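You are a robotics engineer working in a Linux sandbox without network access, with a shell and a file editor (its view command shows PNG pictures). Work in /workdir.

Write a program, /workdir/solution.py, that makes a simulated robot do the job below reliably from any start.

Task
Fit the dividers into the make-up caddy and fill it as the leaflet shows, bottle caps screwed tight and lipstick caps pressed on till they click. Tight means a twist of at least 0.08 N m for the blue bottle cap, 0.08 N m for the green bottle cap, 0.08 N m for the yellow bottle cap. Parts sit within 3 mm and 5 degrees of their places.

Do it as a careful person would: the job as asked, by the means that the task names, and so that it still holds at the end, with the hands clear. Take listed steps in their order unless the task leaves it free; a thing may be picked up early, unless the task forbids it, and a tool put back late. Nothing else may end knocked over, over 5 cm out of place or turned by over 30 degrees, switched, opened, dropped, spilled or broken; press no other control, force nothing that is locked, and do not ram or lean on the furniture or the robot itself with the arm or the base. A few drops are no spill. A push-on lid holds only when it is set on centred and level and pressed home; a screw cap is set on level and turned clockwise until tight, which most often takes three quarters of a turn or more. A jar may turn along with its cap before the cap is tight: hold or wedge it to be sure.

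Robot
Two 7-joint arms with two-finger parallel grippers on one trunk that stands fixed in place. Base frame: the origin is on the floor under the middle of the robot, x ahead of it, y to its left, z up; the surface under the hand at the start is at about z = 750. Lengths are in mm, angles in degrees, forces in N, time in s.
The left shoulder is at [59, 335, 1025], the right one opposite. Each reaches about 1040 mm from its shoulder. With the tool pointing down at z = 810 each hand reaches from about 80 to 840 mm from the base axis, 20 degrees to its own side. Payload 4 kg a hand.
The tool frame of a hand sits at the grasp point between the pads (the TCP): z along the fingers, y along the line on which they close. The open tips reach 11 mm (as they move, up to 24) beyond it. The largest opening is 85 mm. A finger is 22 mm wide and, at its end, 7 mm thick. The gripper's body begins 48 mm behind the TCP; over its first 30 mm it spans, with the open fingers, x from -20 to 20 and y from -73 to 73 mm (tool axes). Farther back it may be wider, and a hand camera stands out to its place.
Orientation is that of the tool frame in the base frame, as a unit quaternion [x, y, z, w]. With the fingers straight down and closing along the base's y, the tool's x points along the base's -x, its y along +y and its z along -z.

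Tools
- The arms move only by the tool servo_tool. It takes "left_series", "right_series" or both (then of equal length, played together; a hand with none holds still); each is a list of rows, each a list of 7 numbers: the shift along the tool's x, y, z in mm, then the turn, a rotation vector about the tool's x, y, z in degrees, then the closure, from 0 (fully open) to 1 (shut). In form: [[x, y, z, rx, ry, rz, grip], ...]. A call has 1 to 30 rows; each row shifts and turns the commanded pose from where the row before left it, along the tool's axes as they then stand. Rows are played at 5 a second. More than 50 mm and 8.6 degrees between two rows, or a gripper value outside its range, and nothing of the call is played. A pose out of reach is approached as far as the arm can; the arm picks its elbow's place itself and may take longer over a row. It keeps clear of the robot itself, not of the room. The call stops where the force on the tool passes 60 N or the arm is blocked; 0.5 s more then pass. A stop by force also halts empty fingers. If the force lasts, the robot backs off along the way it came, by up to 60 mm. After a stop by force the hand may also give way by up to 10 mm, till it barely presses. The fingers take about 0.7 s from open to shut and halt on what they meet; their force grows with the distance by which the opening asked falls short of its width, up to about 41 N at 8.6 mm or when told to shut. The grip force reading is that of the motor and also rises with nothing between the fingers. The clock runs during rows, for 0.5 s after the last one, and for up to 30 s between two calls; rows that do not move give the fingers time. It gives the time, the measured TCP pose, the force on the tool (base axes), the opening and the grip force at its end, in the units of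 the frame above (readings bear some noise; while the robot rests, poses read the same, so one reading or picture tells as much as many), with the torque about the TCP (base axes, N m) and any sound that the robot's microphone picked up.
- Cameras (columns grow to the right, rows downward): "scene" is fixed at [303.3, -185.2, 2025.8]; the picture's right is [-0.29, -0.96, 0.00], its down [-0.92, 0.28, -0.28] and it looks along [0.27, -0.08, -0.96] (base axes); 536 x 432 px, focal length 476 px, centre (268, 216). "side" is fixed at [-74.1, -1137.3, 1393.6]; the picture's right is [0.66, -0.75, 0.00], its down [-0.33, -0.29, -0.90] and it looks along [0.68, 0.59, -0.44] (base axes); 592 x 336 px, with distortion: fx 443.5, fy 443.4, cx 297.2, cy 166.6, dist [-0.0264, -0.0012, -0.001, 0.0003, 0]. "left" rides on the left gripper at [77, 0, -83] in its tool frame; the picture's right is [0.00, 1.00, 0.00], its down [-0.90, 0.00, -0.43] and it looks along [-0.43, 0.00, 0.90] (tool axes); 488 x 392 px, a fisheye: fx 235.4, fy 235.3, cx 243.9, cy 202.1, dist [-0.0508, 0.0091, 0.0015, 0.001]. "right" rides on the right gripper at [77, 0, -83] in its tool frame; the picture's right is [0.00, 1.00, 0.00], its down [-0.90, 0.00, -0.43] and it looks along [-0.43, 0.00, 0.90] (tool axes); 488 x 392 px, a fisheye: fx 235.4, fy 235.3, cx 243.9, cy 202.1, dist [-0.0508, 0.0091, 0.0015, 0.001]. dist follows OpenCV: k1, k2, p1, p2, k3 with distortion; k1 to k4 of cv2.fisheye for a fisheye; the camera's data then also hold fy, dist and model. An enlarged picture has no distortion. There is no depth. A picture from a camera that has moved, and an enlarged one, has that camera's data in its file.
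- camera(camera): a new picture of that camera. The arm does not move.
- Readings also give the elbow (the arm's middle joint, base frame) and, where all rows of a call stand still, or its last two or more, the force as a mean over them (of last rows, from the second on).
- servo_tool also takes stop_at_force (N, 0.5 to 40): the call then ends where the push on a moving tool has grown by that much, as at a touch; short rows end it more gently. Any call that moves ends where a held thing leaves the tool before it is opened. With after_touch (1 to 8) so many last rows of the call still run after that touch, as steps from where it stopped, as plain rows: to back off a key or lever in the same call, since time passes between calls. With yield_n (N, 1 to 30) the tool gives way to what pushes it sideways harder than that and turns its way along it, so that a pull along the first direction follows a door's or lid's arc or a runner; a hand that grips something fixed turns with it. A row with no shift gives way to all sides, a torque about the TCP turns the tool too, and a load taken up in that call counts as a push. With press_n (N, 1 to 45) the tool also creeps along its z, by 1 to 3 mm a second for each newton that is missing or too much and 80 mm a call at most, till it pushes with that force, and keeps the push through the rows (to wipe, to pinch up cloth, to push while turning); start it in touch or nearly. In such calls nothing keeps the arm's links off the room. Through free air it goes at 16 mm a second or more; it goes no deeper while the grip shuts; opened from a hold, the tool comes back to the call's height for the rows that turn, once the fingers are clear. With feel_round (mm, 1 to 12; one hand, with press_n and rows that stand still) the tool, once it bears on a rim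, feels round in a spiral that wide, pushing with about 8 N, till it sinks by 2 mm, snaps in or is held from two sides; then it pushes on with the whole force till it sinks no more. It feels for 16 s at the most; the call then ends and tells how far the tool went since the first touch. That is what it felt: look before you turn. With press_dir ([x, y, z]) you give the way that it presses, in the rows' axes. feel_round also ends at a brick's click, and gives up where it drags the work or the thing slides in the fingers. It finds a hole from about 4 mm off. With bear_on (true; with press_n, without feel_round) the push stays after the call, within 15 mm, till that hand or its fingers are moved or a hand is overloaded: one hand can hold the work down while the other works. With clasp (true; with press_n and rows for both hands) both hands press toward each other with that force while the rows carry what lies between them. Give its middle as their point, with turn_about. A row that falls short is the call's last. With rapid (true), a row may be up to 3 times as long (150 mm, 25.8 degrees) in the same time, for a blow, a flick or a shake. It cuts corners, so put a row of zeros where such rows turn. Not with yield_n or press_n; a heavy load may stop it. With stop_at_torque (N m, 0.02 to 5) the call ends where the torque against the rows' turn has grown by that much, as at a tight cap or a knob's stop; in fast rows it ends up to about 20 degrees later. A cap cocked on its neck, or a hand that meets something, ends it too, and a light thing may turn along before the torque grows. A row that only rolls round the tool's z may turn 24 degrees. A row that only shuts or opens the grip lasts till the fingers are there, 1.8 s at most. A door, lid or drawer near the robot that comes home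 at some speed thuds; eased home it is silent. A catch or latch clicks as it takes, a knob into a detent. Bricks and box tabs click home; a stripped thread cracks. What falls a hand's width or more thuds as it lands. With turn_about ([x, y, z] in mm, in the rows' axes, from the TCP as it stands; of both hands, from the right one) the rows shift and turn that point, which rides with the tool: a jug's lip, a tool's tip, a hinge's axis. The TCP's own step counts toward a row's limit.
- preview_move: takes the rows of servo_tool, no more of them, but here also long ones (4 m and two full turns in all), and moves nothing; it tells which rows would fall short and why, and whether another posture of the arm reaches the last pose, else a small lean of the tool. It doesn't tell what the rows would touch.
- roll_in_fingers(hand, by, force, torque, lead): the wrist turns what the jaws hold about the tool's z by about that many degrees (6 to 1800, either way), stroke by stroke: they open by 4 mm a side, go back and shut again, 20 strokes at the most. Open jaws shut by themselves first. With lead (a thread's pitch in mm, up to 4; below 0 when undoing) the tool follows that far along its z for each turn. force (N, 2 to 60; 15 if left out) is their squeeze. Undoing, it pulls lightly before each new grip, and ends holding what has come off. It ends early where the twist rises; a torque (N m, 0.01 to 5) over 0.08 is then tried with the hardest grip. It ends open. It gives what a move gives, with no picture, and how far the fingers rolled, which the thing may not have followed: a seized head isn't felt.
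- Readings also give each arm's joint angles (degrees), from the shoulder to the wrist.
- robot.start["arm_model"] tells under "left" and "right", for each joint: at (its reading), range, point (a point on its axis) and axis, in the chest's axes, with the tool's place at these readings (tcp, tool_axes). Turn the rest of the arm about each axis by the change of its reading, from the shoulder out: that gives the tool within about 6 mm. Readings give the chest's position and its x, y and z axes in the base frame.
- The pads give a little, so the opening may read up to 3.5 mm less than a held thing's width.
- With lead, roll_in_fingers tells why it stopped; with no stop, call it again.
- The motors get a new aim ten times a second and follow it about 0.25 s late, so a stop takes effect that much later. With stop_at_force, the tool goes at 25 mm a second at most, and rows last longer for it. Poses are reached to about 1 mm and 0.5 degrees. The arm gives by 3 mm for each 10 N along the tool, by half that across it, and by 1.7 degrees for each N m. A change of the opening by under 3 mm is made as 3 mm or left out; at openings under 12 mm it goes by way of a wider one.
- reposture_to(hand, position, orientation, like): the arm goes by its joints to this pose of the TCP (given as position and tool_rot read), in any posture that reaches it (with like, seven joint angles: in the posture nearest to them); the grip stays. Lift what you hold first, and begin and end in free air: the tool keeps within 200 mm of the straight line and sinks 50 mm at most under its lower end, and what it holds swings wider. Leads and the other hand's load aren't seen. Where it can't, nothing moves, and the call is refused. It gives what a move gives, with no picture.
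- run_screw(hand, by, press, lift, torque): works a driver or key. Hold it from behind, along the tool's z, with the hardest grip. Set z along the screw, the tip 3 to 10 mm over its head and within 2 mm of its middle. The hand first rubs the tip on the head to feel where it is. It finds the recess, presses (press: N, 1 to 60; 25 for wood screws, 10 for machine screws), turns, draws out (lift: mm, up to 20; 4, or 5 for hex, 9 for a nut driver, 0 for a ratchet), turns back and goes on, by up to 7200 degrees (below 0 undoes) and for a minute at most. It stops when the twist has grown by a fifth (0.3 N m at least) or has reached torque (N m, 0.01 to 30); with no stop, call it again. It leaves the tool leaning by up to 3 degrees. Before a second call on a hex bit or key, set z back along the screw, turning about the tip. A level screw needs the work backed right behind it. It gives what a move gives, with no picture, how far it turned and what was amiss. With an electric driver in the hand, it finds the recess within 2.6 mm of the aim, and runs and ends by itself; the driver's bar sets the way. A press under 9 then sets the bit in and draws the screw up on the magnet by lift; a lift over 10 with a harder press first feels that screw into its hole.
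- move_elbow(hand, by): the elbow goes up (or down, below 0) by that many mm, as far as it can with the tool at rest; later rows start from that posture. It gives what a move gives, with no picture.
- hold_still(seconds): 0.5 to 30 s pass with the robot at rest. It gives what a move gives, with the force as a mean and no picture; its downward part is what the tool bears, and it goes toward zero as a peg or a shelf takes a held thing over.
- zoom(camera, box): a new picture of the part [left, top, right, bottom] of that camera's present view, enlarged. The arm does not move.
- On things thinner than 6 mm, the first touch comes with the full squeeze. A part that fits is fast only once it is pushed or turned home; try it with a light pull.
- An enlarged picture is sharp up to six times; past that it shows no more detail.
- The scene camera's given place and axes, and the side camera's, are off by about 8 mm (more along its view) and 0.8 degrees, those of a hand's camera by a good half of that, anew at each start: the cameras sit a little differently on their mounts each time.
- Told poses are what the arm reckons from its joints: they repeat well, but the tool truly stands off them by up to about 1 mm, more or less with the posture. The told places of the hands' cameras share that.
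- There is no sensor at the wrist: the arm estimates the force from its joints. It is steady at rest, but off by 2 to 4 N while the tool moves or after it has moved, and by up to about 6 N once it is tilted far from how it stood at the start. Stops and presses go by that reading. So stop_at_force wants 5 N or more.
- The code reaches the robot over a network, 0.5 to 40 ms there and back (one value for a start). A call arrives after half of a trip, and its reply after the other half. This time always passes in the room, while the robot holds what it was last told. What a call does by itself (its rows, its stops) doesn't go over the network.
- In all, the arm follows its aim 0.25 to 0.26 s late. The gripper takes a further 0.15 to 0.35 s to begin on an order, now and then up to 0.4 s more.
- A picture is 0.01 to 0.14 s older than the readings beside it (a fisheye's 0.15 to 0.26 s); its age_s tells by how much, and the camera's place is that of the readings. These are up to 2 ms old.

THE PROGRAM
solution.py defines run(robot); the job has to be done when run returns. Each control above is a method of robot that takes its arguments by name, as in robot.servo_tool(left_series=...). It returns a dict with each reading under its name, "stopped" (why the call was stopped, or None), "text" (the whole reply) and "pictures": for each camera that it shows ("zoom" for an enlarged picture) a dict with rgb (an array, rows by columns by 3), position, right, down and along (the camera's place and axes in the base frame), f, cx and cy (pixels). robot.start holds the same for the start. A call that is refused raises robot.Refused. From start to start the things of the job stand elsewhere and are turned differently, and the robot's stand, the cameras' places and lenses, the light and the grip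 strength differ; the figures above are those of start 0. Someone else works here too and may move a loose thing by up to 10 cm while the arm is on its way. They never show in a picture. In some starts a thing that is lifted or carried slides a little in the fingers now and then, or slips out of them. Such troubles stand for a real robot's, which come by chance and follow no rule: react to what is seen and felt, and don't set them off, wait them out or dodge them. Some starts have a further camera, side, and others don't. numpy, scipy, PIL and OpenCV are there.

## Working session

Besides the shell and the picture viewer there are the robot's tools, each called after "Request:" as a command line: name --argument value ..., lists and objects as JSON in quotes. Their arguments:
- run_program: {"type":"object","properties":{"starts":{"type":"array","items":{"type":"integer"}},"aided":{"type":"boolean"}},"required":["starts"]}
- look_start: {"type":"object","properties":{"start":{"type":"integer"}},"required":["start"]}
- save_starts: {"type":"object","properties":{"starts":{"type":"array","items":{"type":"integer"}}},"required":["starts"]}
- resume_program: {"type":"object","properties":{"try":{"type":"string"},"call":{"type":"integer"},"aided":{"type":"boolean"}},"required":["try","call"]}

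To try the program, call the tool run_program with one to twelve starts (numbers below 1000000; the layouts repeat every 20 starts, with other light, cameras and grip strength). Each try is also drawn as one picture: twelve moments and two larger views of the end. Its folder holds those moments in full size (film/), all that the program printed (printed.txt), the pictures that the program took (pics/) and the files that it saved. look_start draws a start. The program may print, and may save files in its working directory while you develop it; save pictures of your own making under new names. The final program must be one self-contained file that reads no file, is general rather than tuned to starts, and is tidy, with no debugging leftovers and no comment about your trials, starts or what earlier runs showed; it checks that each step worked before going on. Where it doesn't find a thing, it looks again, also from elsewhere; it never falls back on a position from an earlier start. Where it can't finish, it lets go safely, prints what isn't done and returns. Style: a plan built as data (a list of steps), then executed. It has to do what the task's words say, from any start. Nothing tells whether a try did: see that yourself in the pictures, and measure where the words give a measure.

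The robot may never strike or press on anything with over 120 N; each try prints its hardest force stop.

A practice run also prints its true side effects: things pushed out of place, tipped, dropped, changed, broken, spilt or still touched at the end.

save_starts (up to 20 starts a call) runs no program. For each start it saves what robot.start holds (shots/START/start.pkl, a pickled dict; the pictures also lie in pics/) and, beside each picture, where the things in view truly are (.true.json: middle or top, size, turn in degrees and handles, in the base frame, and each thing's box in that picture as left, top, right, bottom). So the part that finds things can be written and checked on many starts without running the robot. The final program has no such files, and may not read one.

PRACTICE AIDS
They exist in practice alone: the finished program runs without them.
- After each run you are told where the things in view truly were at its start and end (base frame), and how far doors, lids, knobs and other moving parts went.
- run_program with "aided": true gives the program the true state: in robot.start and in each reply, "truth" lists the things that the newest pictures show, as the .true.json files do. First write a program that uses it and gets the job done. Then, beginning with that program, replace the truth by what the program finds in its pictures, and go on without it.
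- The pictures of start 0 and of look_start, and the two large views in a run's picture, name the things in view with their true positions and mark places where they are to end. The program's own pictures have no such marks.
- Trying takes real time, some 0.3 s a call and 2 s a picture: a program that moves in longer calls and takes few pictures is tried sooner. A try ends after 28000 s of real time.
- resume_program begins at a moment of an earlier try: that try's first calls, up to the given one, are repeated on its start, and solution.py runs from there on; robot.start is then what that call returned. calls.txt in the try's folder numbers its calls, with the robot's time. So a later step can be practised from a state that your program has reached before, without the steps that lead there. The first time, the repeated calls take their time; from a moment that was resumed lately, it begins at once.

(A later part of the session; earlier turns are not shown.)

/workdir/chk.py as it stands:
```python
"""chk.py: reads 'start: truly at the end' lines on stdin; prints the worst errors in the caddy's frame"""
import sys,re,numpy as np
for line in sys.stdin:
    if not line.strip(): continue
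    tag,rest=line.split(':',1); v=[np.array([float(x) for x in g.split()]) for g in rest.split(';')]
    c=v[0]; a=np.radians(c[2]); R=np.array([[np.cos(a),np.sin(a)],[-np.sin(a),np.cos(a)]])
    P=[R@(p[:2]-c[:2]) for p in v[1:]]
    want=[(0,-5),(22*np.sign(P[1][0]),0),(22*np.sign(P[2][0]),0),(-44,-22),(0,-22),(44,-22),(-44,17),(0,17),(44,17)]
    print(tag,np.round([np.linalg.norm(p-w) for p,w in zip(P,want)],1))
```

```bash
cd /workdir && python3 chk.py <<'E'
501:364 2 -94;359 2;362 -20;366 24;346 48;343 3;340 -41;385 44;381 0;377 -44
502:366 1 89;371 1;366 23;366 -21;388 -43;389 2;388 45;348 -42;349 2;350 46
503:370 0 -94;365 1;369 -21;372 23;352 45;348 2;345 -42;390 44;389 0;385 -46
504:366 3 89;371 3;367 24;366 -19;386 -42;389 2;389 46;348 -40;349 3;350 48
505:365 -1 89;371 -2;366 20;365 -24;386 -47;388 -2;388 43;346 -45;349 -1;349 43
507:368 0 -90;363 1;368 -21;368 23;347 45;347 -1;347 -44;386 45;386 0;385 -44
508:366 1 89;371 1;366 -22;366 22;388 -43;387 0;388 44;349 -44;348 1;350 45
509:366 1 89;372 0;367 22;366 -22;388 -44;388 0;390 45;350 -43;349 2;351 45
E
ls runs/056_start501; grep -c . runs/056_start501/calls.txt
```

```text
501 [0.3 0.5 0.5 1.  1.1 1.2 1.2 0.8 1.3]
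502 [0.1 0.4 0.4 0.9 1.7 0.9 0.7 0.7 0.7]
503 [0.7 1.1 1.2 1.  0.5 0.4 1.3 2.4 1.4]
504 [0.1 1.2 0.4 1.4 1.2 0.7 0.7 0.3 0.7]
505 [1.4 1.2 1.1 1.6 1.2 0.5 1.3 1.  0.4]
507 [1.  1.  1.  1.4 1.4 1.  1.4 1.  0. ]
508 [0.1 1.1 1.1 0.9 1.2 1.  1.5 1.  0.4]
509 [1.4 1.2 1.1 1.  0.6 1.3 1.8 0.7 1.3]
calls.txt
film
film.png
pics
printed.txt
solution.py
862
```

View /workdir/runs/056_start501/film.png

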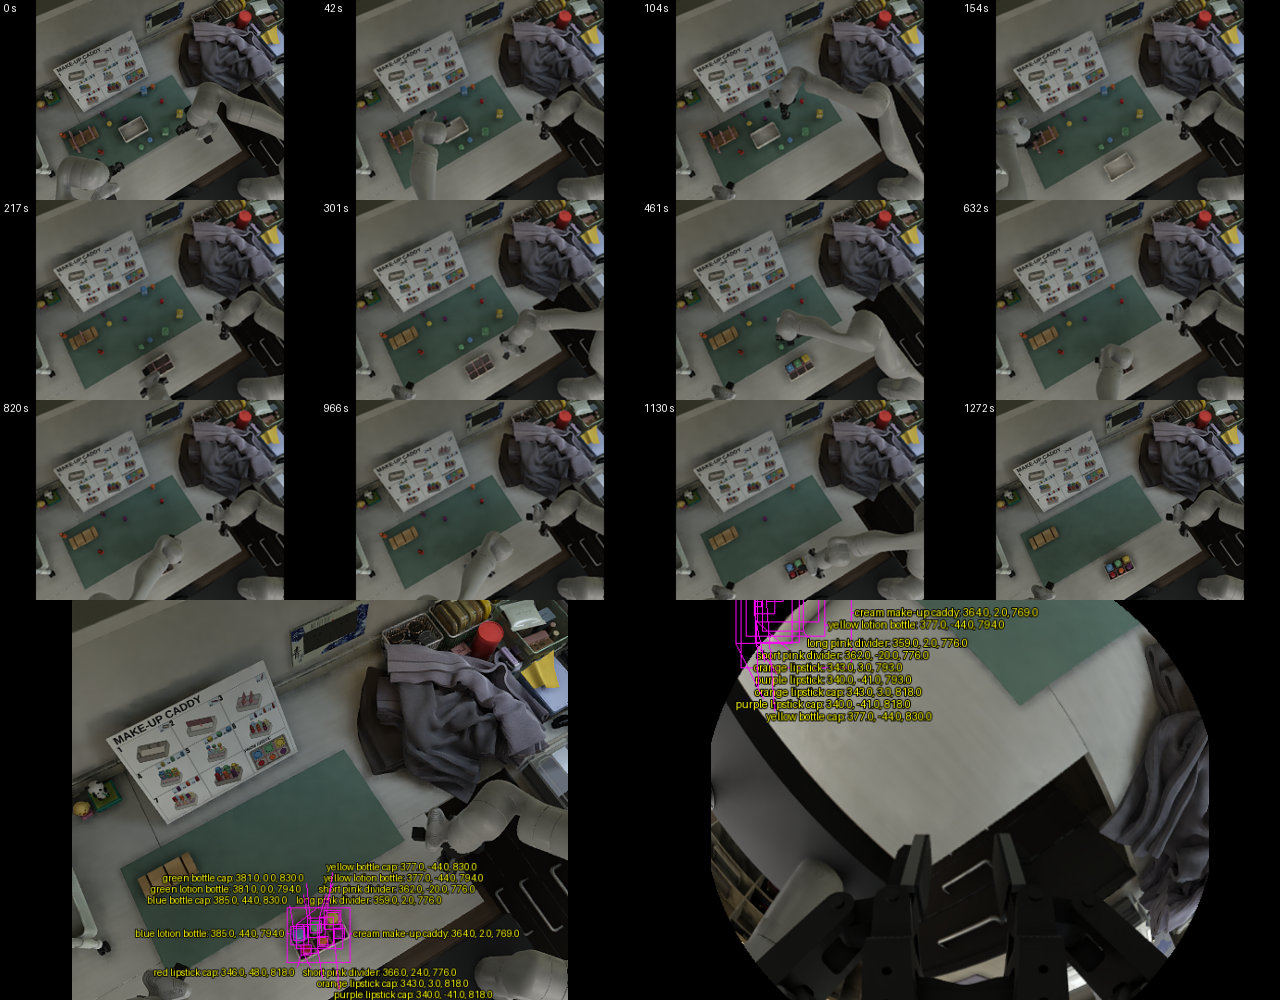

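```bash
cd /workdir && cat runs/056_start501/printed.txt; head -5 runs/056_start501/calls.txt | cut -c1-250; sed -n 215,300p runs/056_start501/calls.txt | cut -c1-160; ls runs/056_start501/pics | wc -l
```

```text
caddy: the cream caddy is not where it was
green bottle: the green bottle does not go in
The caddy is filled.
1 4.0 s servo_tool
2 8.6 s servo_tool
3 9.6 s hold_still
4 9.6 s zoom
5 12.9 s servo_tool
215 347.1 s zoom
216 350.6 s servo_tool
217 351.7 s hold_still
218 351.7 s zoom
219 352.7 s servo_tool
220 354.8 s servo_tool
221 356.2 s servo_tool
222 357.7 s servo_tool
223 362.5 s servo_tool
224 363.5 s hold_still
225 363.5 s zoom
226 363.6 s zoom
227 365.7 s servo_tool
228 366.7 s hold_still
229 366.8 s zoom
230 366.9 s zoom
231 367.9 s servo_tool
232 368.9 s servo_tool
233 369.8 s servo_tool
234 372.0 s servo_tool
235 373.0 s hold_still
236 375.2 s servo_tool
237 376.3 s servo_tool
238 377.4 s hold_still
239 377.4 s zoom
240 377.5 s zoom
241 379.5 s servo_tool
242 380.6 s hold_still
243 380.6 s zoom
244 380.7 s zoom
245 381.8 s servo_tool
246 384.9 s servo_tool
247 387.1 s servo_tool
248 388.2 s servo_tool
249 389.9 s servo_tool
250 391.4 s servo_tool
251 392.4 s hold_still
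252 392.5 s zoom
253 394.0 s servo_tool
254 395.1 s hold_still
255 395.1 s zoom
256 399.7 s servo_tool
257 400.7 s hold_still
258 400.7 s zoom
259 401.7 s servo_tool
260 404.1 s servo_tool
261 405.2 s servo_tool
262 406.8 s servo_tool
263 411.5 s servo_tool
264 412.6 s hold_still
265 412.6 s zoom
266 412.7 s zoom
267 414.7 s servo_tool
268 415.8 s hold_still
269 415.8 s zoom
270 415.9 s zoom
271 417.0 s servo_tool
272 419.9 s servo_tool
273 422.1 s servo_tool
274 423.2 s servo_tool
275 424.9 s servo_tool
276 426.8 s servo_tool
277 427.9 s hold_still
278 427.9 s zoom
279 429.4 s servo_tool
280 430.5 s hold_still
281 430.5 s zoom
282 433.1 s servo_tool
283 434.1 s hold_still
284 434.1 s zoom
285 435.1 s servo_tool
286 437.2 s servo_tool
287 438.4 s servo_tool
288 439.3 s servo_tool
289 440.2 s servo_tool
290 442.1 s servo_tool
291 443.4 s servo_tool
292 445.2 s servo_tool
293 447.0 s servo_tool
294 448.1 s hold_still
295 448.1 s zoom
296 449.5 s servo_tool
297 450.6 s hold_still
298 450.6 s zoom
299 452.6 s servo_tool
300 453.6 s hold_still
332
```

Request:
run_program --starts '[510,512,514,517,520,526,531,533]'

```text
start 510: the program ran to its end; ended at 1157 s after 786 calls; force stops 0; side effects: none; picture: runs/057_start510/film.png
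truly, at the start (base frame, mm): cream make-up caddy middle [509.0, 46.0, 775.0], turned 176.0 degrees; long pink divider middle [669.0, 363.0, 780.0], turned -90.0 degrees; short pink divider middle [669.0, 315.0, 780.0], turned -90.0 degrees; short pink divider middle [669.0, 267.0, 780.0], turned -90.0 degrees; red lipstick middle [704.0, 54.0, 791.0], turned -20.0 degrees; orange lipstick middle [722.0, 209.0, 791.0], turned -50.0 degrees; purple lipstick middle [513.0, 139.0, 791.0], turned -176.0 degrees; blue lotion bottle middle [654.0, -90.0, 792.0], turned 107.0 degrees; green lotion bottle middle [561.0, -254.0, 792.0], turned 32.0 degrees; yellow lotion bottle middle [540.0, -101.0, 792.0], turned 126.0 degrees; red lipstick cap middle [548.0, -294.0, 767.0], turned 10.0 degrees; orange lipstick cap middle [635.0, -1.0, 773.0], turned 51.0 degrees; purple lipstick cap middle [694.0, -276.0, 773.0], turned 90.0 degrees; blue bottle cap middle [744.0, -108.0, 766.0], turned 167.0 degrees; green bottle cap middle [669.0, 124.0, 766.0], turned -113.0 degrees; yellow bottle cap middle [759.0, -220.0, 764.0], turned -79.0 degrees
truly, at the end (base frame, mm): cream make-up caddy middle [360.0, 6.0, 769.0], turned -97.0 degrees; long pink divider middle [355.0, 7.0, 776.0], turned 173.0 degrees; short pink divider middle [357.0, -15.0, 776.0], turned -97.0 degrees; short pink divider middle [363.0, 28.0, 776.0], turned -97.0 degrees; red lipstick middle [345.0, 53.0, 793.0], turned -14.0 degrees; orange lipstick middle [339.0, 9.0, 793.0], turned 53.0 degrees; purple lipstick middle [334.0, -34.0, 793.0], turned -78.0 degrees; blue lotion bottle middle [383.0, 47.0, 794.0], turned -97.0 degrees; green lotion bottle middle [377.0, 4.0, 794.0], turned 173.0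 degrees; yellow lotion bottle middle [371.0, -39.0, 794.0], turned -98.0 degrees; red lipstick cap middle [345.0, 53.0, 818.0], turned 65.0 degrees; orange lipstick cap middle [339.0, 9.0, 818.0], turned 42.0 degrees; purple lipstick cap middle [334.0, -34.0, 818.0], turned 154.0 degrees; blue bottle cap middle [383.0, 47.0, 830.0], turned 88.0 degrees; green bottle cap middle [377.0, 4.0, 830.0], turned -60.0 degrees; yellow bottle cap middle [371.0, -39.0, 830.0], turned 122.0 degrees
The caddy is filled.

start 512: the program ran to its end; ended at 1230 s after 808 calls; force stops 0; side effects: none; picture: runs/057_start512/film.png
truly, at the start (base frame, mm): cream make-up caddy middle [546.0, 18.0, 775.0], turned -165.0 degrees; long pink divider middle [719.0, 309.0, 780.0], turned -88.0 degrees; short pink divider middle [721.0, 262.0, 780.0], turned -88.0 degrees; short pink divider middle [722.0, 214.0, 780.0], turned -88.0 degrees; red lipstick middle [730.0, -3.0, 791.0], turned 167.0 degrees; orange lipstick middle [549.0, 334.0, 791.0], turned 117.0 degrees; purple lipstick middle [546.0, 216.0, 791.0], turned -91.0 degrees; blue lotion bottle middle [698.0, -250.0, 792.0], turned -171.0 degrees; green lotion bottle middle [870.0, -257.0, 786.0], turned 32.0 degrees; yellow lotion bottle middle [606.0, -212.0, 792.0], turned -93.0 degrees; red lipstick cap middle [627.0, -83.0, 773.0], turned 143.0 degrees; orange lipstick cap middle [704.0, 89.0, 773.0], turned -169.0 degrees; purple lipstick cap middle [614.0, -306.0, 773.0], turned -94.0 degrees; blue bottle cap middle [566.0, 122.0, 766.0], turned 45.0 degrees; green bottle cap middle [681.0, -156.0, 766.0], turned 40.0 degrees; yellow bottle cap middle [549.0, 265.0, 766.0], turned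 10.0 degrees
truly, at the end (base frame, mm): cream make-up caddy middle [366.0, 0.0, 769.0], turned -91.0 degrees; long pink divider middle [361.0, 0.0, 776.0], turned 179.0 degrees; short pink divider middle [367.0, 22.0, 776.0], turned -91.0 degrees; short pink divider middle [366.0, -22.0, 776.0], turned -91.0 degrees; red lipstick middle [345.0, 44.0, 793.0], turned -83.0 degrees; orange lipstick middle [346.0, -1.0, 793.0], turned 83.0 degrees; purple lipstick middle [345.0, -44.0, 793.0], turned 26.0 degrees; blue lotion bottle middle [384.0, 44.0, 794.0], turned -1.0 degrees; green lotion bottle middle [383.0, -1.0, 794.0], turned -91.0 degrees; yellow lotion bottle middle [383.0, -45.0, 794.0], turned 89.0 degrees; red lipstick cap middle [345.0, 44.0, 818.0], turned 84.0 degrees; orange lipstick cap middle [346.0, -1.0, 818.0], turned -180.0 degrees; purple lipstick cap middle [345.0, -44.0, 818.0], turned -83.0 degrees; blue bottle cap middle [384.0, 44.0, 830.0], turned 165.0 degrees; green bottle cap middle [383.0, -1.0, 830.0], turned 139.0 degrees; yellow bottle cap middle [383.0, -45.0, 830.0], turned 26.0 degrees
green bottle cap: the green bottle cap is not where it was
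The caddy is filled.

start 514: the program ran to its end; ended at 1455 s after 984 calls; force stops 0; side effects: none; picture: runs/057_start514/film.png
truly, at the start (base frame, mm): cream make-up caddy middle [639.0, 119.0, 775.0], turned 93.0 degrees; long pink divider middle [689.0, 333.0, 780.0], turned -86.0 degrees; short pink divider middle [693.0, 285.0, 780.0], turned -86.0 degrees; short pink divider middle [696.0, 237.0, 780.0], turned -86.0 degrees; red lipstick middle [756.0, 367.0, 791.0], turned -49.0 degrees; orange lipstick middle [692.0, -91.0, 791.0], turned 109.0 degrees; purple lipstick middle [607.0, 8.0, 791.0], turned 76.0 degrees; blue lotion bottle middle [621.0, -208.0, 792.0], turned -64.0 degrees; green lotion bottle middle [704.0, -246.0, 792.0], turned -168.0 degrees; yellow lotion bottle middle [552.0, -249.0, 792.0], turned -123.0 degrees; red lipstick cap middle [747.0, -147.0, 773.0], turned -162.0 degrees; orange lipstick cap middle [547.0, 109.0, 773.0], turned -6.0 degrees; purple lipstick cap middle [571.0, -113.0, 773.0], turned 142.0 degrees; blue bottle cap middle [713.0, -39.0, 766.0], turned -155.0 degrees; green bottle cap middle [775.0, 210.0, 766.0], turned 45.0 degrees; yellow bottle cap middle [771.0, -77.0, 766.0], turned 154.0 degrees
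truly, at the end (base frame, mm): cream make-up caddy middle [368.0, 0.0, 769.0], turned 83.0 degrees; long pink divider middle [373.0, -1.0, 776.0], turned 173.0 degrees; short pink divider middle [371.0, 22.0, 776.0], turned 83.0 degrees; short pink divider middle [365.0, -22.0, 776.0], turned 83.0 degrees; red lipstick middle [384.0, -47.0, 793.0], turned 90.0 degrees; orange lipstick middle [391.0, -4.0, 793.0], turned 8.0 degrees; purple lipstick middle [395.0, 41.0, 793.0], turned 71.0 degrees; blue lotion bottle middle [345.0, -41.0, 794.0], turned 83.0 degrees; green lotion bottle middle [350.0, 3.0, 794.0], turned -7.0 degrees; yellow lotion bottle middle [357.0, 46.0, 794.0], turned -7.0 degrees; red lipstick cap middle [384.0, -47.0, 818.0], turned 153.0 degrees; orange lipstick cap middle [391.0, -4.0, 818.0], turned -85.0 degrees; purple lipstick cap middle [395.0, 41.0, 818.0], turned 124.0 degrees; blue bottle cap middle [345.0, -41.0, 830.0], turned 11.0 degrees; green bottle cap middle [350.0, 3.0, 830.0], turned 160.0 degrees; yellow bottle cap middle [357.0, 46.0, 830.0], turned -57.0 degrees
green bottle cap: the green bottle cap has slipped from the fingers
orange lipstick cap: the orange lipstick cap is not where it was
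The caddy is filled.

start 517: the program ran to its end; ended at 1498 s after 996 calls; force stops 0; side effects: none; picture: runs/057_start517/film.png
truly, at the start (base frame, mm): cream make-up caddy middle [508.0, -91.0, 775.0], turned 43.0 degrees; long pink divider middle [722.0, 241.0, 780.0], turned -91.0 degrees; short pink divider middle [722.0, 193.0, 780.0], turned -91.0 degrees; short pink divider middle [721.0, 145.0, 780.0], turned -91.0 degrees; red lipstick middle [806.0, 283.0, 791.0], turned 112.0 degrees; orange lipstick middle [518.0, 170.0, 791.0], turned -170.0 degrees; purple lipstick middle [580.0, 73.0, 791.0], turned 69.0 degrees; blue lotion bottle middle [699.0, -287.0, 792.0], turned -64.0 degrees; green lotion bottle middle [630.0, -367.0, 792.0], turned 152.0 degrees; yellow lotion bottle middle [636.0, -127.0, 792.0], turned 172.0 degrees; red lipstick cap middle [707.0, -49.0, 773.0], turned 74.0 degrees; orange lipstick cap middle [728.0, -392.0, 773.0], turned 68.0 degrees; purple lipstick cap middle [544.0, -336.0, 773.0], turned 171.0 degrees; blue bottle cap middle [655.0, 185.0, 766.0], turned -21.0 degrees; green bottle cap middle [792.0, 65.0, 766.0], turned -63.0 degrees; yellow bottle cap middle [641.0, -213.0, 766.0], turned -121.0 degrees
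truly, at the end (base frame, mm): cream make-up caddy middle [366.0, 0.0, 769.0], turned 89.0 degrees; long pink divider middle [372.0, 0.0, 776.0], turned 179.0 degrees; short pink divider middle [367.0, 21.0, 776.0], turned 89.0 degrees; short pink divider middle [366.0, -23.0, 776.0], turned 89.0 degrees; red lipstick middle [389.0, -45.0, 793.0], turned 13.0 degrees; orange lipstick middle [389.0, -1.0, 793.0], turned -154.0 degrees; purple lipstick middle [390.0, 43.0, 793.0], turned 33.0 degrees; blue lotion bottle middle [350.0, -45.0, 794.0], turned 0.0 degrees; green lotion bottle middle [349.0, -1.0, 794.0], turned -90.0 degrees; yellow lotion bottle middle [350.0, 44.0, 794.0], turned -91.0 degrees; red lipstick cap middle [389.0, -45.0, 818.0], turned -121.0 degrees; orange lipstick cap middle [389.0, -1.0, 818.0], turned -159.0 degrees; purple lipstick cap middle [390.0, 43.0, 818.0], turned 110.0 degrees; blue bottle cap middle [350.0, -45.0, 830.0], turned 25.0 degrees; green bottle cap middle [349.0, -1.0, 830.0], turned 175.0 degrees; yellow bottle cap middle [350.0, 44.0, 830.0], turned 38.0 degrees
truly, parts that move: trolley castor turns from 0 (shut) to 360 (open) degrees: 0 at the start, 0 to 0 on the way, 0 at the end
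yellow bottle cap: the yellow bottle cap has slipped from the fingers
purple lipstick cap: the purple lipstick cap is not where it was
The caddy is filled.

start 520: the program ran to its end; ended at 1155 s after 783 calls; force stops 0; side effects: none; picture: runs/057_start520/film.png
truly, at the start (base frame, mm): cream make-up caddy middle [613.0, -8.0, 775.0], turned 97.0 degrees; long pink divider middle [756.0, 247.0, 780.0], turned -93.0 degrees; short pink divider middle [754.0, 199.0, 780.0], turned -93.0 degrees; short pink divider middle [752.0, 151.0, 780.0], turned -93.0 degrees; red lipstick middle [545.0, 282.0, 791.0], turned -18.0 degrees; orange lipstick middle [620.0, 112.0, 791.0], turned -112.0 degrees; purple lipstick middle [780.0, -51.0, 791.0], turned -65.0 degrees; blue lotion bottle middle [786.0, -302.0, 792.0], turned 108.0 degrees; green lotion bottle middle [547.0, -312.0, 792.0], turned -108.0 degrees; yellow lotion bottle middle [694.0, -87.0, 792.0], turned -90.0 degrees; red lipstick cap middle [693.0, -371.0, 773.0], turned 135.0 degrees; orange lipstick cap middle [647.0, -211.0, 773.0], turned -115.0 degrees; purple lipstick cap middle [559.0, -380.0, 773.0], turned 82.0 degrees; blue bottle cap middle [709.0, -155.0, 766.0], turned -21.0 degrees; green bottle cap middle [584.0, 189.0, 766.0], turned -168.0 degrees; yellow bottle cap middle [753.0, -211.0, 766.0], turned 115.0 degrees
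truly, at the end (base frame, mm): cream make-up caddy middle [366.0, 0.0, 769.0], turned 89.0 degrees; long pink divider middle [371.0, -1.0, 776.0], turned 179.0 degrees; short pink divider middle [366.0, 21.0, 776.0], turned 89.0 degrees; short pink divider middle [365.0, -23.0, 776.0], turned 89.0 degrees; red lipstick middle [386.0, -45.0, 793.0], turned -9.0 degrees; orange lipstick middle [388.0, -1.0, 793.0], turned -104.0 degrees; purple lipstick middle [389.0, 43.0, 793.0], turned -54.0 degrees; blue lotion bottle middle [348.0, -43.0, 794.0], turned 179.0 degrees; green lotion bottle middle [348.0, 0.0, 794.0], turned -1.0 degrees; yellow lotion bottle middle [349.0, 44.0, 794.0], turned 0.0 degrees; red lipstick cap middle [386.0, -45.0, 818.0], turned -136.0 degrees; orange lipstick cap middle [388.0, -1.0, 818.0], turned -70.0 degrees; purple lipstick cap middle [389.0, 43.0, 818.0], turned 98.0 degrees; blue bottle cap middle [348.0, -43.0, 830.0], turned 124.0 degrees; green bottle cap middle [348.0, 0.0, 830.0], turned -131.0 degrees; yellow bottle cap middle [349.0, 44.0, 830.0], turned -118.0 degrees
The caddy is filled.

start 526: the program ran to its end; ended at 1318 s after 892 calls; force stops 0; side effects: none; picture: runs/057_start526/film.png
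truly, at the start (base frame, mm): cream make-up caddy middle [666.0, -17.0, 775.0], turned -10.0 degrees; long pink divider middle [713.0, 382.0, 780.0], turned -92.0 degrees; short pink divider middle [712.0, 334.0, 780.0], turned -92.0 degrees; short pink divider middle [710.0, 286.0, 780.0], turned -92.0 degrees; red lipstick middle [641.0, 201.0, 791.0], turned 53.0 degrees; orange lipstick middle [492.0, 252.0, 791.0], turned 117.0 degrees; purple lipstick middle [538.0, 208.0, 791.0], turned 58.0 degrees; blue lotion bottle middle [495.0, -146.0, 792.0], turned -31.0 degrees; green lotion bottle middle [772.0, -81.0, 792.0], turned 101.0 degrees; yellow lotion bottle middle [542.0, -249.0, 792.0], turned -93.0 degrees; red lipstick cap middle [497.0, -6.0, 773.0], turned -98.0 degrees; orange lipstick cap middle [577.0, -135.0, 773.0], turned 111.0 degrees; purple lipstick cap middle [521.0, 109.0, 773.0], turned 58.0 degrees; blue bottle cap middle [702.0, -103.0, 766.0], turned -18.0 degrees; green bottle cap middle [774.0, 120.0, 766.0], turned 87.0 degrees; yellow bottle cap middle [521.0, -67.0, 766.0], turned 90.0 degrees
truly, at the end (base frame, mm): cream make-up caddy middle [367.0, -2.0, 769.0], turned 90.0 degrees; long pink divider middle [372.0, -2.0, 776.0], turned 180.0 degrees; short pink divider middle [367.0, -24.0, 776.0], turned 90.0 degrees; short pink divider middle [367.0, 20.0, 776.0], turned 90.0 degrees; red lipstick middle [389.0, -47.0, 793.0], turned 63.0 degrees; orange lipstick middle [389.0, -1.0, 793.0], turned 123.0 degrees; purple lipstick middle [389.0, 43.0, 793.0], turned 72.0 degrees; blue lotion bottle middle [351.0, -46.0, 794.0], turned 90.0 degrees; green lotion bottle middle [351.0, -2.0, 794.0], turned 0.0 degrees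; yellow lotion bottle middle [351.0, 43.0, 794.0], turned 90.0 degrees; red lipstick cap middle [389.0, -47.0, 818.0], turned -9.0 degrees; orange lipstick cap middle [389.0, -1.0, 818.0], turned 108.0 degrees; purple lipstick cap middle [389.0, 43.0, 818.0], turned 128.0 degrees; blue bottle cap middle [351.0, -46.0, 830.0], turned 94.0 degrees; green bottle cap middle [351.0, -2.0, 830.0], turned -178.0 degrees; yellow bottle cap middle [351.0, 43.0, 830.0], turned 133.0 degrees
The caddy is filled.

start 531: the program ran to its end; ended at 1455 s after 981 calls; force stops 0; side effects: none; picture: runs/057_start531/film.png
truly, at the start (base frame, mm): cream make-up caddy middle [528.0, -87.0, 775.0], turned 178.0 degrees; long pink divider middle [670.0, 271.0, 780.0], turned -88.0 degrees; short pink divider middle [672.0, 223.0, 780.0], turned -88.0 degrees; short pink divider middle [674.0, 175.0, 780.0], turned -88.0 degrees; red lipstick middle [495.0, 49.0, 791.0], turned 93.0 degrees; orange lipstick middle [674.0, 364.0, 761.0], turned -178.0 degrees; purple lipstick middle [518.0, 225.0, 791.0], turned -16.0 degrees; blue lotion bottle middle [529.0, -329.0, 792.0], turned -47.0 degrees; green lotion bottle middle [751.0, -236.0, 792.0], turned -28.0 degrees; yellow lotion bottle middle [739.0, 115.0, 792.0], turned -167.0 degrees; red lipstick cap middle [665.0, -118.0, 773.0], turned 133.0 degrees; orange lipstick cap middle [617.0, -225.0, 773.0], turned -5.0 degrees; purple lipstick cap middle [816.0, -337.0, 767.0], turned 141.0 degrees; blue bottle cap middle [751.0, -149.0, 766.0], turned 170.0 degrees; green bottle cap middle [487.0, 281.0, 766.0], turned -6.0 degrees; yellow bottle cap middle [552.0, 123.0, 766.0], turned 168.0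 degrees
truly, at the end (base frame, mm): cream make-up caddy middle [366.0, 6.0, 769.0], turned -98.0 degrees; long pink divider middle [361.0, 7.0, 776.0], turned 171.0 degrees; short pink divider middle [362.0, -15.0, 776.0], turned -98.0 degrees; short pink divider middle [369.0, 29.0, 776.0], turned -98.0 degrees; red lipstick middle [352.0, 54.0, 793.0], turned -154.0 degrees; orange lipstick middle [344.0, 10.0, 793.0], turned 67.0 degrees; purple lipstick middle [338.0, -35.0, 793.0], turned 93.0 degrees; blue lotion bottle middle [388.0, 48.0, 794.0], turned 81.0 degrees; green lotion bottle middle [381.0, 3.0, 794.0], turned 80.0 degrees; yellow lotion bottle middle [377.0, -41.0, 794.0], turned 81.0 degrees; red lipstick cap middle [352.0, 54.0, 818.0], turned 103.0 degrees; orange lipstick cap middle [344.0, 10.0, 818.0], turned -35.0 degrees; purple lipstick cap middle [338.0, -35.0, 818.0], turned -66.0 degrees; blue bottle cap middle [388.0, 48.0, 830.0], turned 80.0 degrees; green bottle cap middle [381.0, 3.0, 830.0], turned -43.0 degrees; yellow bottle cap middle [377.0, -41.0, 830.0], turned -24.0 degrees
green bottle cap: the green bottle cap has slipped from the fingers
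yellow bottle cap: the yellow bottle cap is not where it was
The caddy is filled.

start 533: the program ran to its end; ended at 1224 s after 835 calls; force stops 0; side effects: none; picture: runs/057_start533/film.png
truly, at the start (base frame, mm): cream make-up caddy middle [642.0, 18.0, 775.0], turned -13.0 degrees; long pink divider middle [686.0, 242.0, 780.0], turned -87.0 degrees; short pink divider middle [688.0, 194.0, 780.0], turned -87.0 degrees; short pink divider middle [690.0, 146.0, 780.0], turned -87.0 degrees; red lipstick middle [541.0, 282.0, 791.0], turned 72.0 degrees; orange lipstick middle [611.0, 130.0, 791.0], turned -111.0 degrees; purple lipstick middle [765.0, 133.0, 791.0], turned 163.0 degrees; blue lotion bottle middle [555.0, -460.0, 766.0], turned -155.0 degrees; green lotion bottle middle [547.0, -180.0, 792.0], turned -134.0 degrees; yellow lotion bottle middle [757.0, -151.0, 792.0], turned 11.0 degrees; red lipstick cap middle [661.0, -349.0, 773.0], turned 106.0 degrees; orange lipstick cap middle [647.0, -242.0, 773.0], turned 39.0 degrees; purple lipstick cap middle [681.0, -89.0, 773.0], turned -141.0 degrees; blue bottle cap middle [755.0, -292.0, 766.0], turned 10.0 degrees; green bottle cap middle [496.0, 196.0, 766.0], turned 41.0 degrees; yellow bottle cap middle [535.0, 46.0, 766.0], turned -179.0 degrees
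truly, at the end (base frame, mm): cream make-up caddy middle [367.0, -1.0, 769.0], turned 90.0 degrees; long pink divider middle [372.0, -1.0, 776.0], turned 180.0 degrees; short pink divider middle [367.0, -23.0, 776.0], turned 90.0 degrees; short pink divider middle [367.0, 21.0, 776.0], turned 90.0 degrees; red lipstick middle [389.0, -46.0, 793.0], turned 98.0 degrees; orange lipstick middle [390.0, -1.0, 793.0], turned -99.0 degrees; purple lipstick middle [390.0, 43.0, 793.0], turned -3.0 degrees; blue lotion bottle middle [350.0, -45.0, 794.0], turned 89.0 degrees; green lotion bottle middle [349.0, -1.0, 794.0], turned -1.0 degrees; yellow lotion bottle middle [351.0, 43.0, 794.0], turned 90.0 degrees; red lipstick cap middle [389.0, -46.0, 818.0], turned 33.0 degrees; orange lipstick cap middle [390.0, -1.0, 818.0], turned -2.0 degrees; purple lipstick cap middle [390.0, 43.0, 818.0], turned -120.0 degrees; blue bottle cap middle [350.0, -45.0, 830.0], turned -178.0 degrees; green bottle cap middle [349.0, -1.0, 830.0], turned 120.0 degrees; yellow bottle cap middle [351.0, 43.0, 830.0], turned -118.0 degrees
The caddy is filled.
```

```bash
cd /workdir && python3 chk.py <<'E'
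510:360 6 -97;355 7;357 -15;363 28;345 53;339 9;334 -34;383 47;377 4;371 -39
512:366 0 -91;361 0;367 22;366 -22;345 44;346 -1;345 -44;384 44;383 -1;383 -45
514:368 0 83;373 -1;371 22;365 -22;384 -47;391 -4;395 41;345 -41;350 3;357 46
517:366 0 89;372 0;367 21;366 -23;389 -45;389 -1;390 43;350 -45;349 -1;350 44
520:366 0 89;371 -1;366 21;365 -23;386 -45;388 -1;389 43;348 -43;348 0;349 44
526:367 -2 90;372 -2;367 -24;367 20;389 -47;389 -1;389 43;351 -46;351 -2;351 43
531:366 6 -98;361 7;362 -15;369 29;352 54;344 10;338 -35;388 48;381 3;377 -41
533:367 -1 90;372 -1;367 -23;367 21;389 -46;390 -1;390 43;350 -45;349 -1;351 43
E
md5sum solution.py good_055.py runs/055_start420/solution.py runs/057_start533/solution.py
for d in runs/055_* runs/056_* runs/057_*; do echo "$(basename $d): $(tr '\n' '|' < $d/printed.txt | cut -c1-260)"; done
echo slips: $(grep -l "slipped" runs/05[567]_*/printed.txt | wc -l)
awk 'length>120' solution.py | wc -l; grep -n "#" solution.py | cut -c1-170
```

```text
510 [0.4 0.9 0.4 1.6 0.9 1.6 1.  0.1 0.9]
512 [0.1 0.6 0.4 0.4 2.4 1.8 0.4 0.7 1. ]
514 [0.4 0.4 0.4 0.8 1.8 0.2 1.  1.5 0.6]
517 [1.  1.2 1.1 1.9 1.2 1.4 2.2 1.3 0.4]
520 [0.9 1.1 1.2 1.4 0.6 0.7 0.7 1.  0.8]
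526 [0.  0.  0.  1.  1.  1.  1.  1.  1.4]
531 [0.3 1.2 1.2 2.2 1.  0.5 1.2 1.9 1.1]
533 [0. 0. 0. 1. 1. 1. 0. 1. 1.]
a9d57ec2d6215aeda3e93ac61a5f8cd4  solution.py
a9d57ec2d6215aeda3e93ac61a5f8cd4  good_055.py
a9d57ec2d6215aeda3e93ac61a5f8cd4  runs/055_start420/solution.py
a9d57ec2d6215aeda3e93ac61a5f8cd4  runs/057_start533/solution.py
055_start420: all parts: out of place: green bottle|all parts: out of place: green bottle|all parts: out of place: blue bottle|all parts: out of place: blue bottle|The caddy is filled.|
055_start426: green bottle: the green bottle has slipped from the fingers|The caddy is filled.|
055_start431: blue bottle: the blue bottle has slipped from the fingers|blue bottle: the blue bottle has shifted in the fingers|The caddy is filled.|
055_start433: caddy: the cream caddy is not where it was|The caddy is filled.|
055_start435: The caddy is filled.|
055_start436: red lipstick cap: the red lipstick cap has slipped from the fingers|purple lipstick cap: the purple lipstick cap has slipped from the fingers|The caddy is filled.|
055_start438: The caddy is filled.|
055_start439: The caddy is filled.|
056_start501: caddy: the cream caddy is not where it was|green bottle: the green bottle does not go in|The caddy is filled.|
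056_start502: first short divider: the pink short divider has slipped from the fingers|red lipstick cap: the red lipstick cap is not where it was|The caddy is filled.|
056_start503: The caddy is filled.|
056_start504: purple lipstick cap: the purple lipstick cap is not where it was|The caddy is filled.|
056_start505: The caddy is filled.|
056_start507: green bottle: the green bottle has slipped from the fingers|The caddy is filled.|
056_start508: The caddy is filled.|
056_start509: caddy: the cream caddy is not where it was|The caddy is filled.|
057_start510: The caddy is filled.|
057_start512: green bottle cap: the green bottle cap is not where it was|The caddy is filled.|
057_start514: green bottle cap: the green bottle cap has slipped from the fingers|orange lipstick cap: the orange lipstick cap is not where it was|The caddy is filled.|
057_start517: yellow bottle cap: the yellow bottle cap has slipped from the fingers|purple lipstick cap: the purple lipstick cap is not where it was|The caddy is filled.|
057_start520: The caddy is filled.|
057_start526: The caddy is filled.|
057_start531: green bottle cap: the green bottle cap has slipped from the fingers|yellow bottle cap: the yellow bottle cap is not where it was|The caddy is filled.|
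057_start533: The caddy is filled.|
slips: 8
0
20:GROOVES = (-48, 0, 48)  # along the rack
24:# ------------------------------------------------------------------ poses (4 x 4 matrices)
77:# ------------------------------------------------------------------ shapes
148:    # from, to, outward, number of samples; the other finger is the mirror image
215:        self.pose, self.refuted = None, []  # refuted: poses in which a close-up did not show it
216:        self.fumbled = []  # the tool's poses at which the fingers did not get hold of it
217:        self.steady = False  # it stands on level ground
218:        self.checked = False  # it has been seen closely enough to be taken
219:        self.base, self.place = None, None  # what it has been put in or on, and its pose in that thing's frame
282:# ------------------------------------------------------------------ pictures
284:# hue and saturation, with the desk taken as white
397:# ------------------------------------------------------------------ fitting outlines
399:# A thing, its expected pose, and how far (x, y, z in mm, then degrees) it may be off in a frame.
405:HOLLOW = 0.18  # a cap's open end is darker in the middle by more than this share, its top by less
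523:# ------------------------------------------------------------------ searching the desk
704:# ------------------------------------------------------------------ the arms
714:DOWN = turn(y=180)  # fingers down, camera on the robot's side
715:CLEAR_Z = 850.0  # whatever stays above this height passes over all the things
716:SAG = 10.0  # a load is carried that much higher, in case it slides down in the fingers
717:PARKED = np.array([370.0, 340.0, 930.0])  # where the left hand waits; the right one opposite
718:ROOMY = np.array([420.0, 200.0, 1000.0])  # where it has room to swing
737:    BERTH = 12.0  # to be given to the furnishings
749:        self.held, self.hold = None, None  # the load and its pose in the tool frame
750:        self.width, self.loose = 0, 0  # the load's width, and the opening that frees it
751:        self.aim = None  # the load's goal in the frame of its base
752:        self.mat, self.missed = None, []  # missed: poses at which the arm did not arrive
753:        self.tangled = False  # whether its posture is in doubt
762:        self.tangled |= self.joints[1] < -25 or self.joints[5] < -10  # the shoulder or the wrist has flipped over
777:    # what the arm can reach
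833:    # moving
942:    # looking
970:# ------------------------------------------------------------------ choosing how to take and put
972:PAD_INSET = 8.0  # from the fingertips back to the gripped spot
973:PALM = -45.0  # no part of the load may lie farther back in the hand
975:# A spot of the thing that comes between the pads, its width there, the ways the pads may face, how far
976:# the hand is swung from above round the thing's x axis, how far off the pads' middle the spot is, and
977:# the gap between each pad and the thing on the way in and out.
982:    + [Grip((x, 0, 24), 9, (90, 270)) for x in (-64.5, 64.5)],  # an end wall with its ribs
991:PASSING_GRIPS = {  # edge to edge at one end, which leaves room for the other hand
1002:CRAMPED_GRIPS = {  # for a thing that lies against another: near either end, or end to end
1009:# The arm, the tool's pose in the thing's frame, the pads' distance when shut and when open, the thing's new pose.
1074:# ------------------------------------------------------------------ the plan
1076:FLOOR = 8.0  # the caddy's floor above its foot
1077:BOTTLES = {"blue": -44, "green": 0, "yellow": 44}  # places along the caddy
1084:# What is done, with which part, to which other thing, and the part's place in that thing's frame.
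1098:TRIES = 10  # for each step
1100:WORK_X = 365.0  # the free strip of desk in front of the mat, where both arms reach straight down
1102:TIGHT = 0.08  # the twist that a bottle cap has to bear
1103:SURPLUS = 0.4  # how much more than that it has to bear in sum over its last strokes, for the reading is noisy
1131:# ------------------------------------------------------------------ knowing where things are
1367:# ------------------------------------------------------------------ taking and putting
1554:# ------------------------------------------------------------------ the steps
1561:        self.done = set()  # the parts whose steps are done
1585:            divider.pose = caddy.pose @ place  # unseen elsewhere, it can only be there
1601:            part.pose = caddy.pose @ place  # unseen elsewhere, it can only be there
1730:        except Exception as fault:  # whatever it is, the hands have to come clear
```

View /workdir/runs/057_start531/film.png

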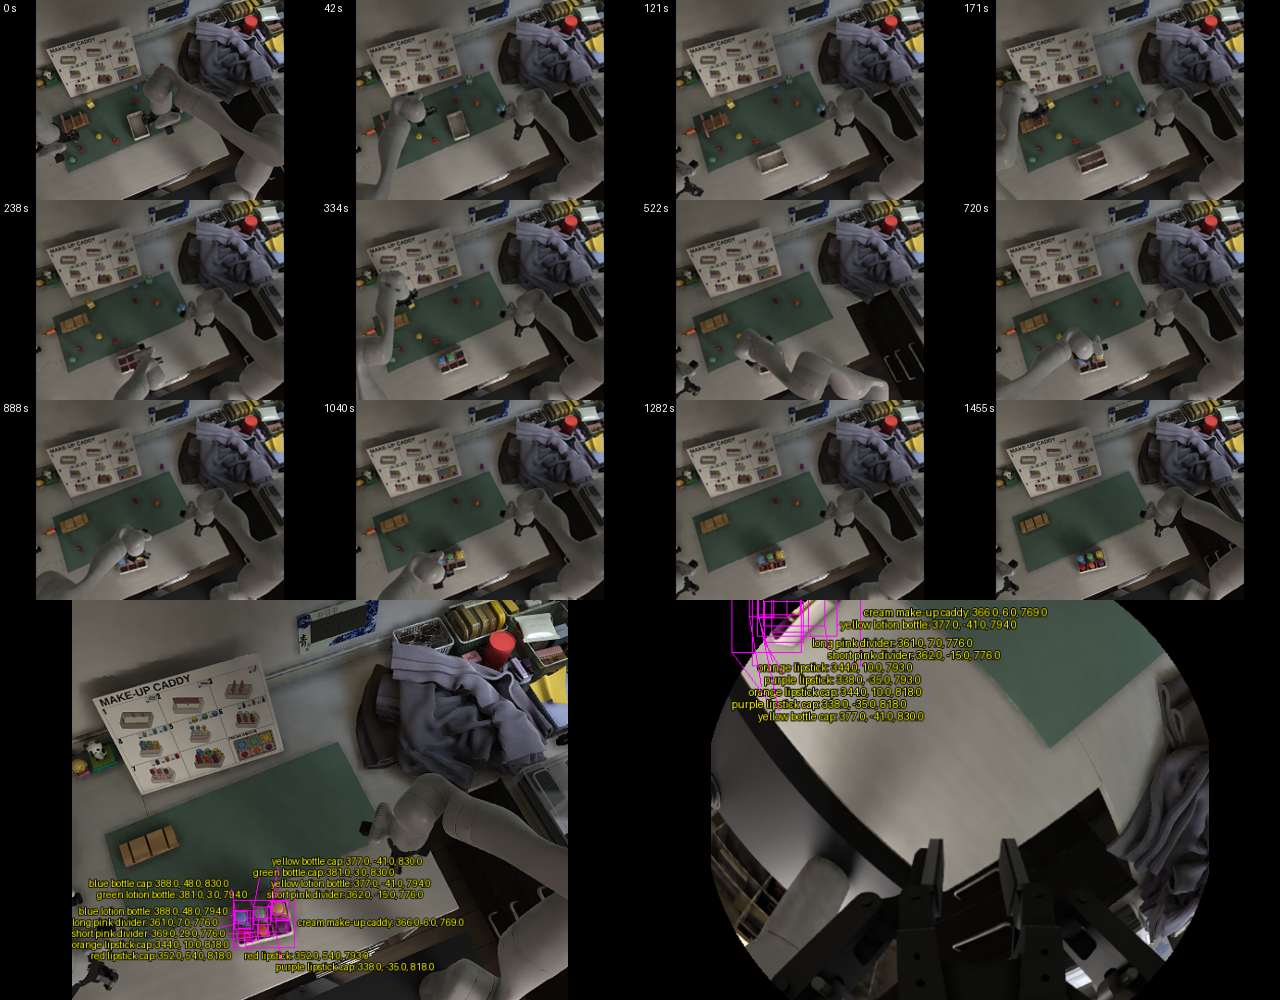

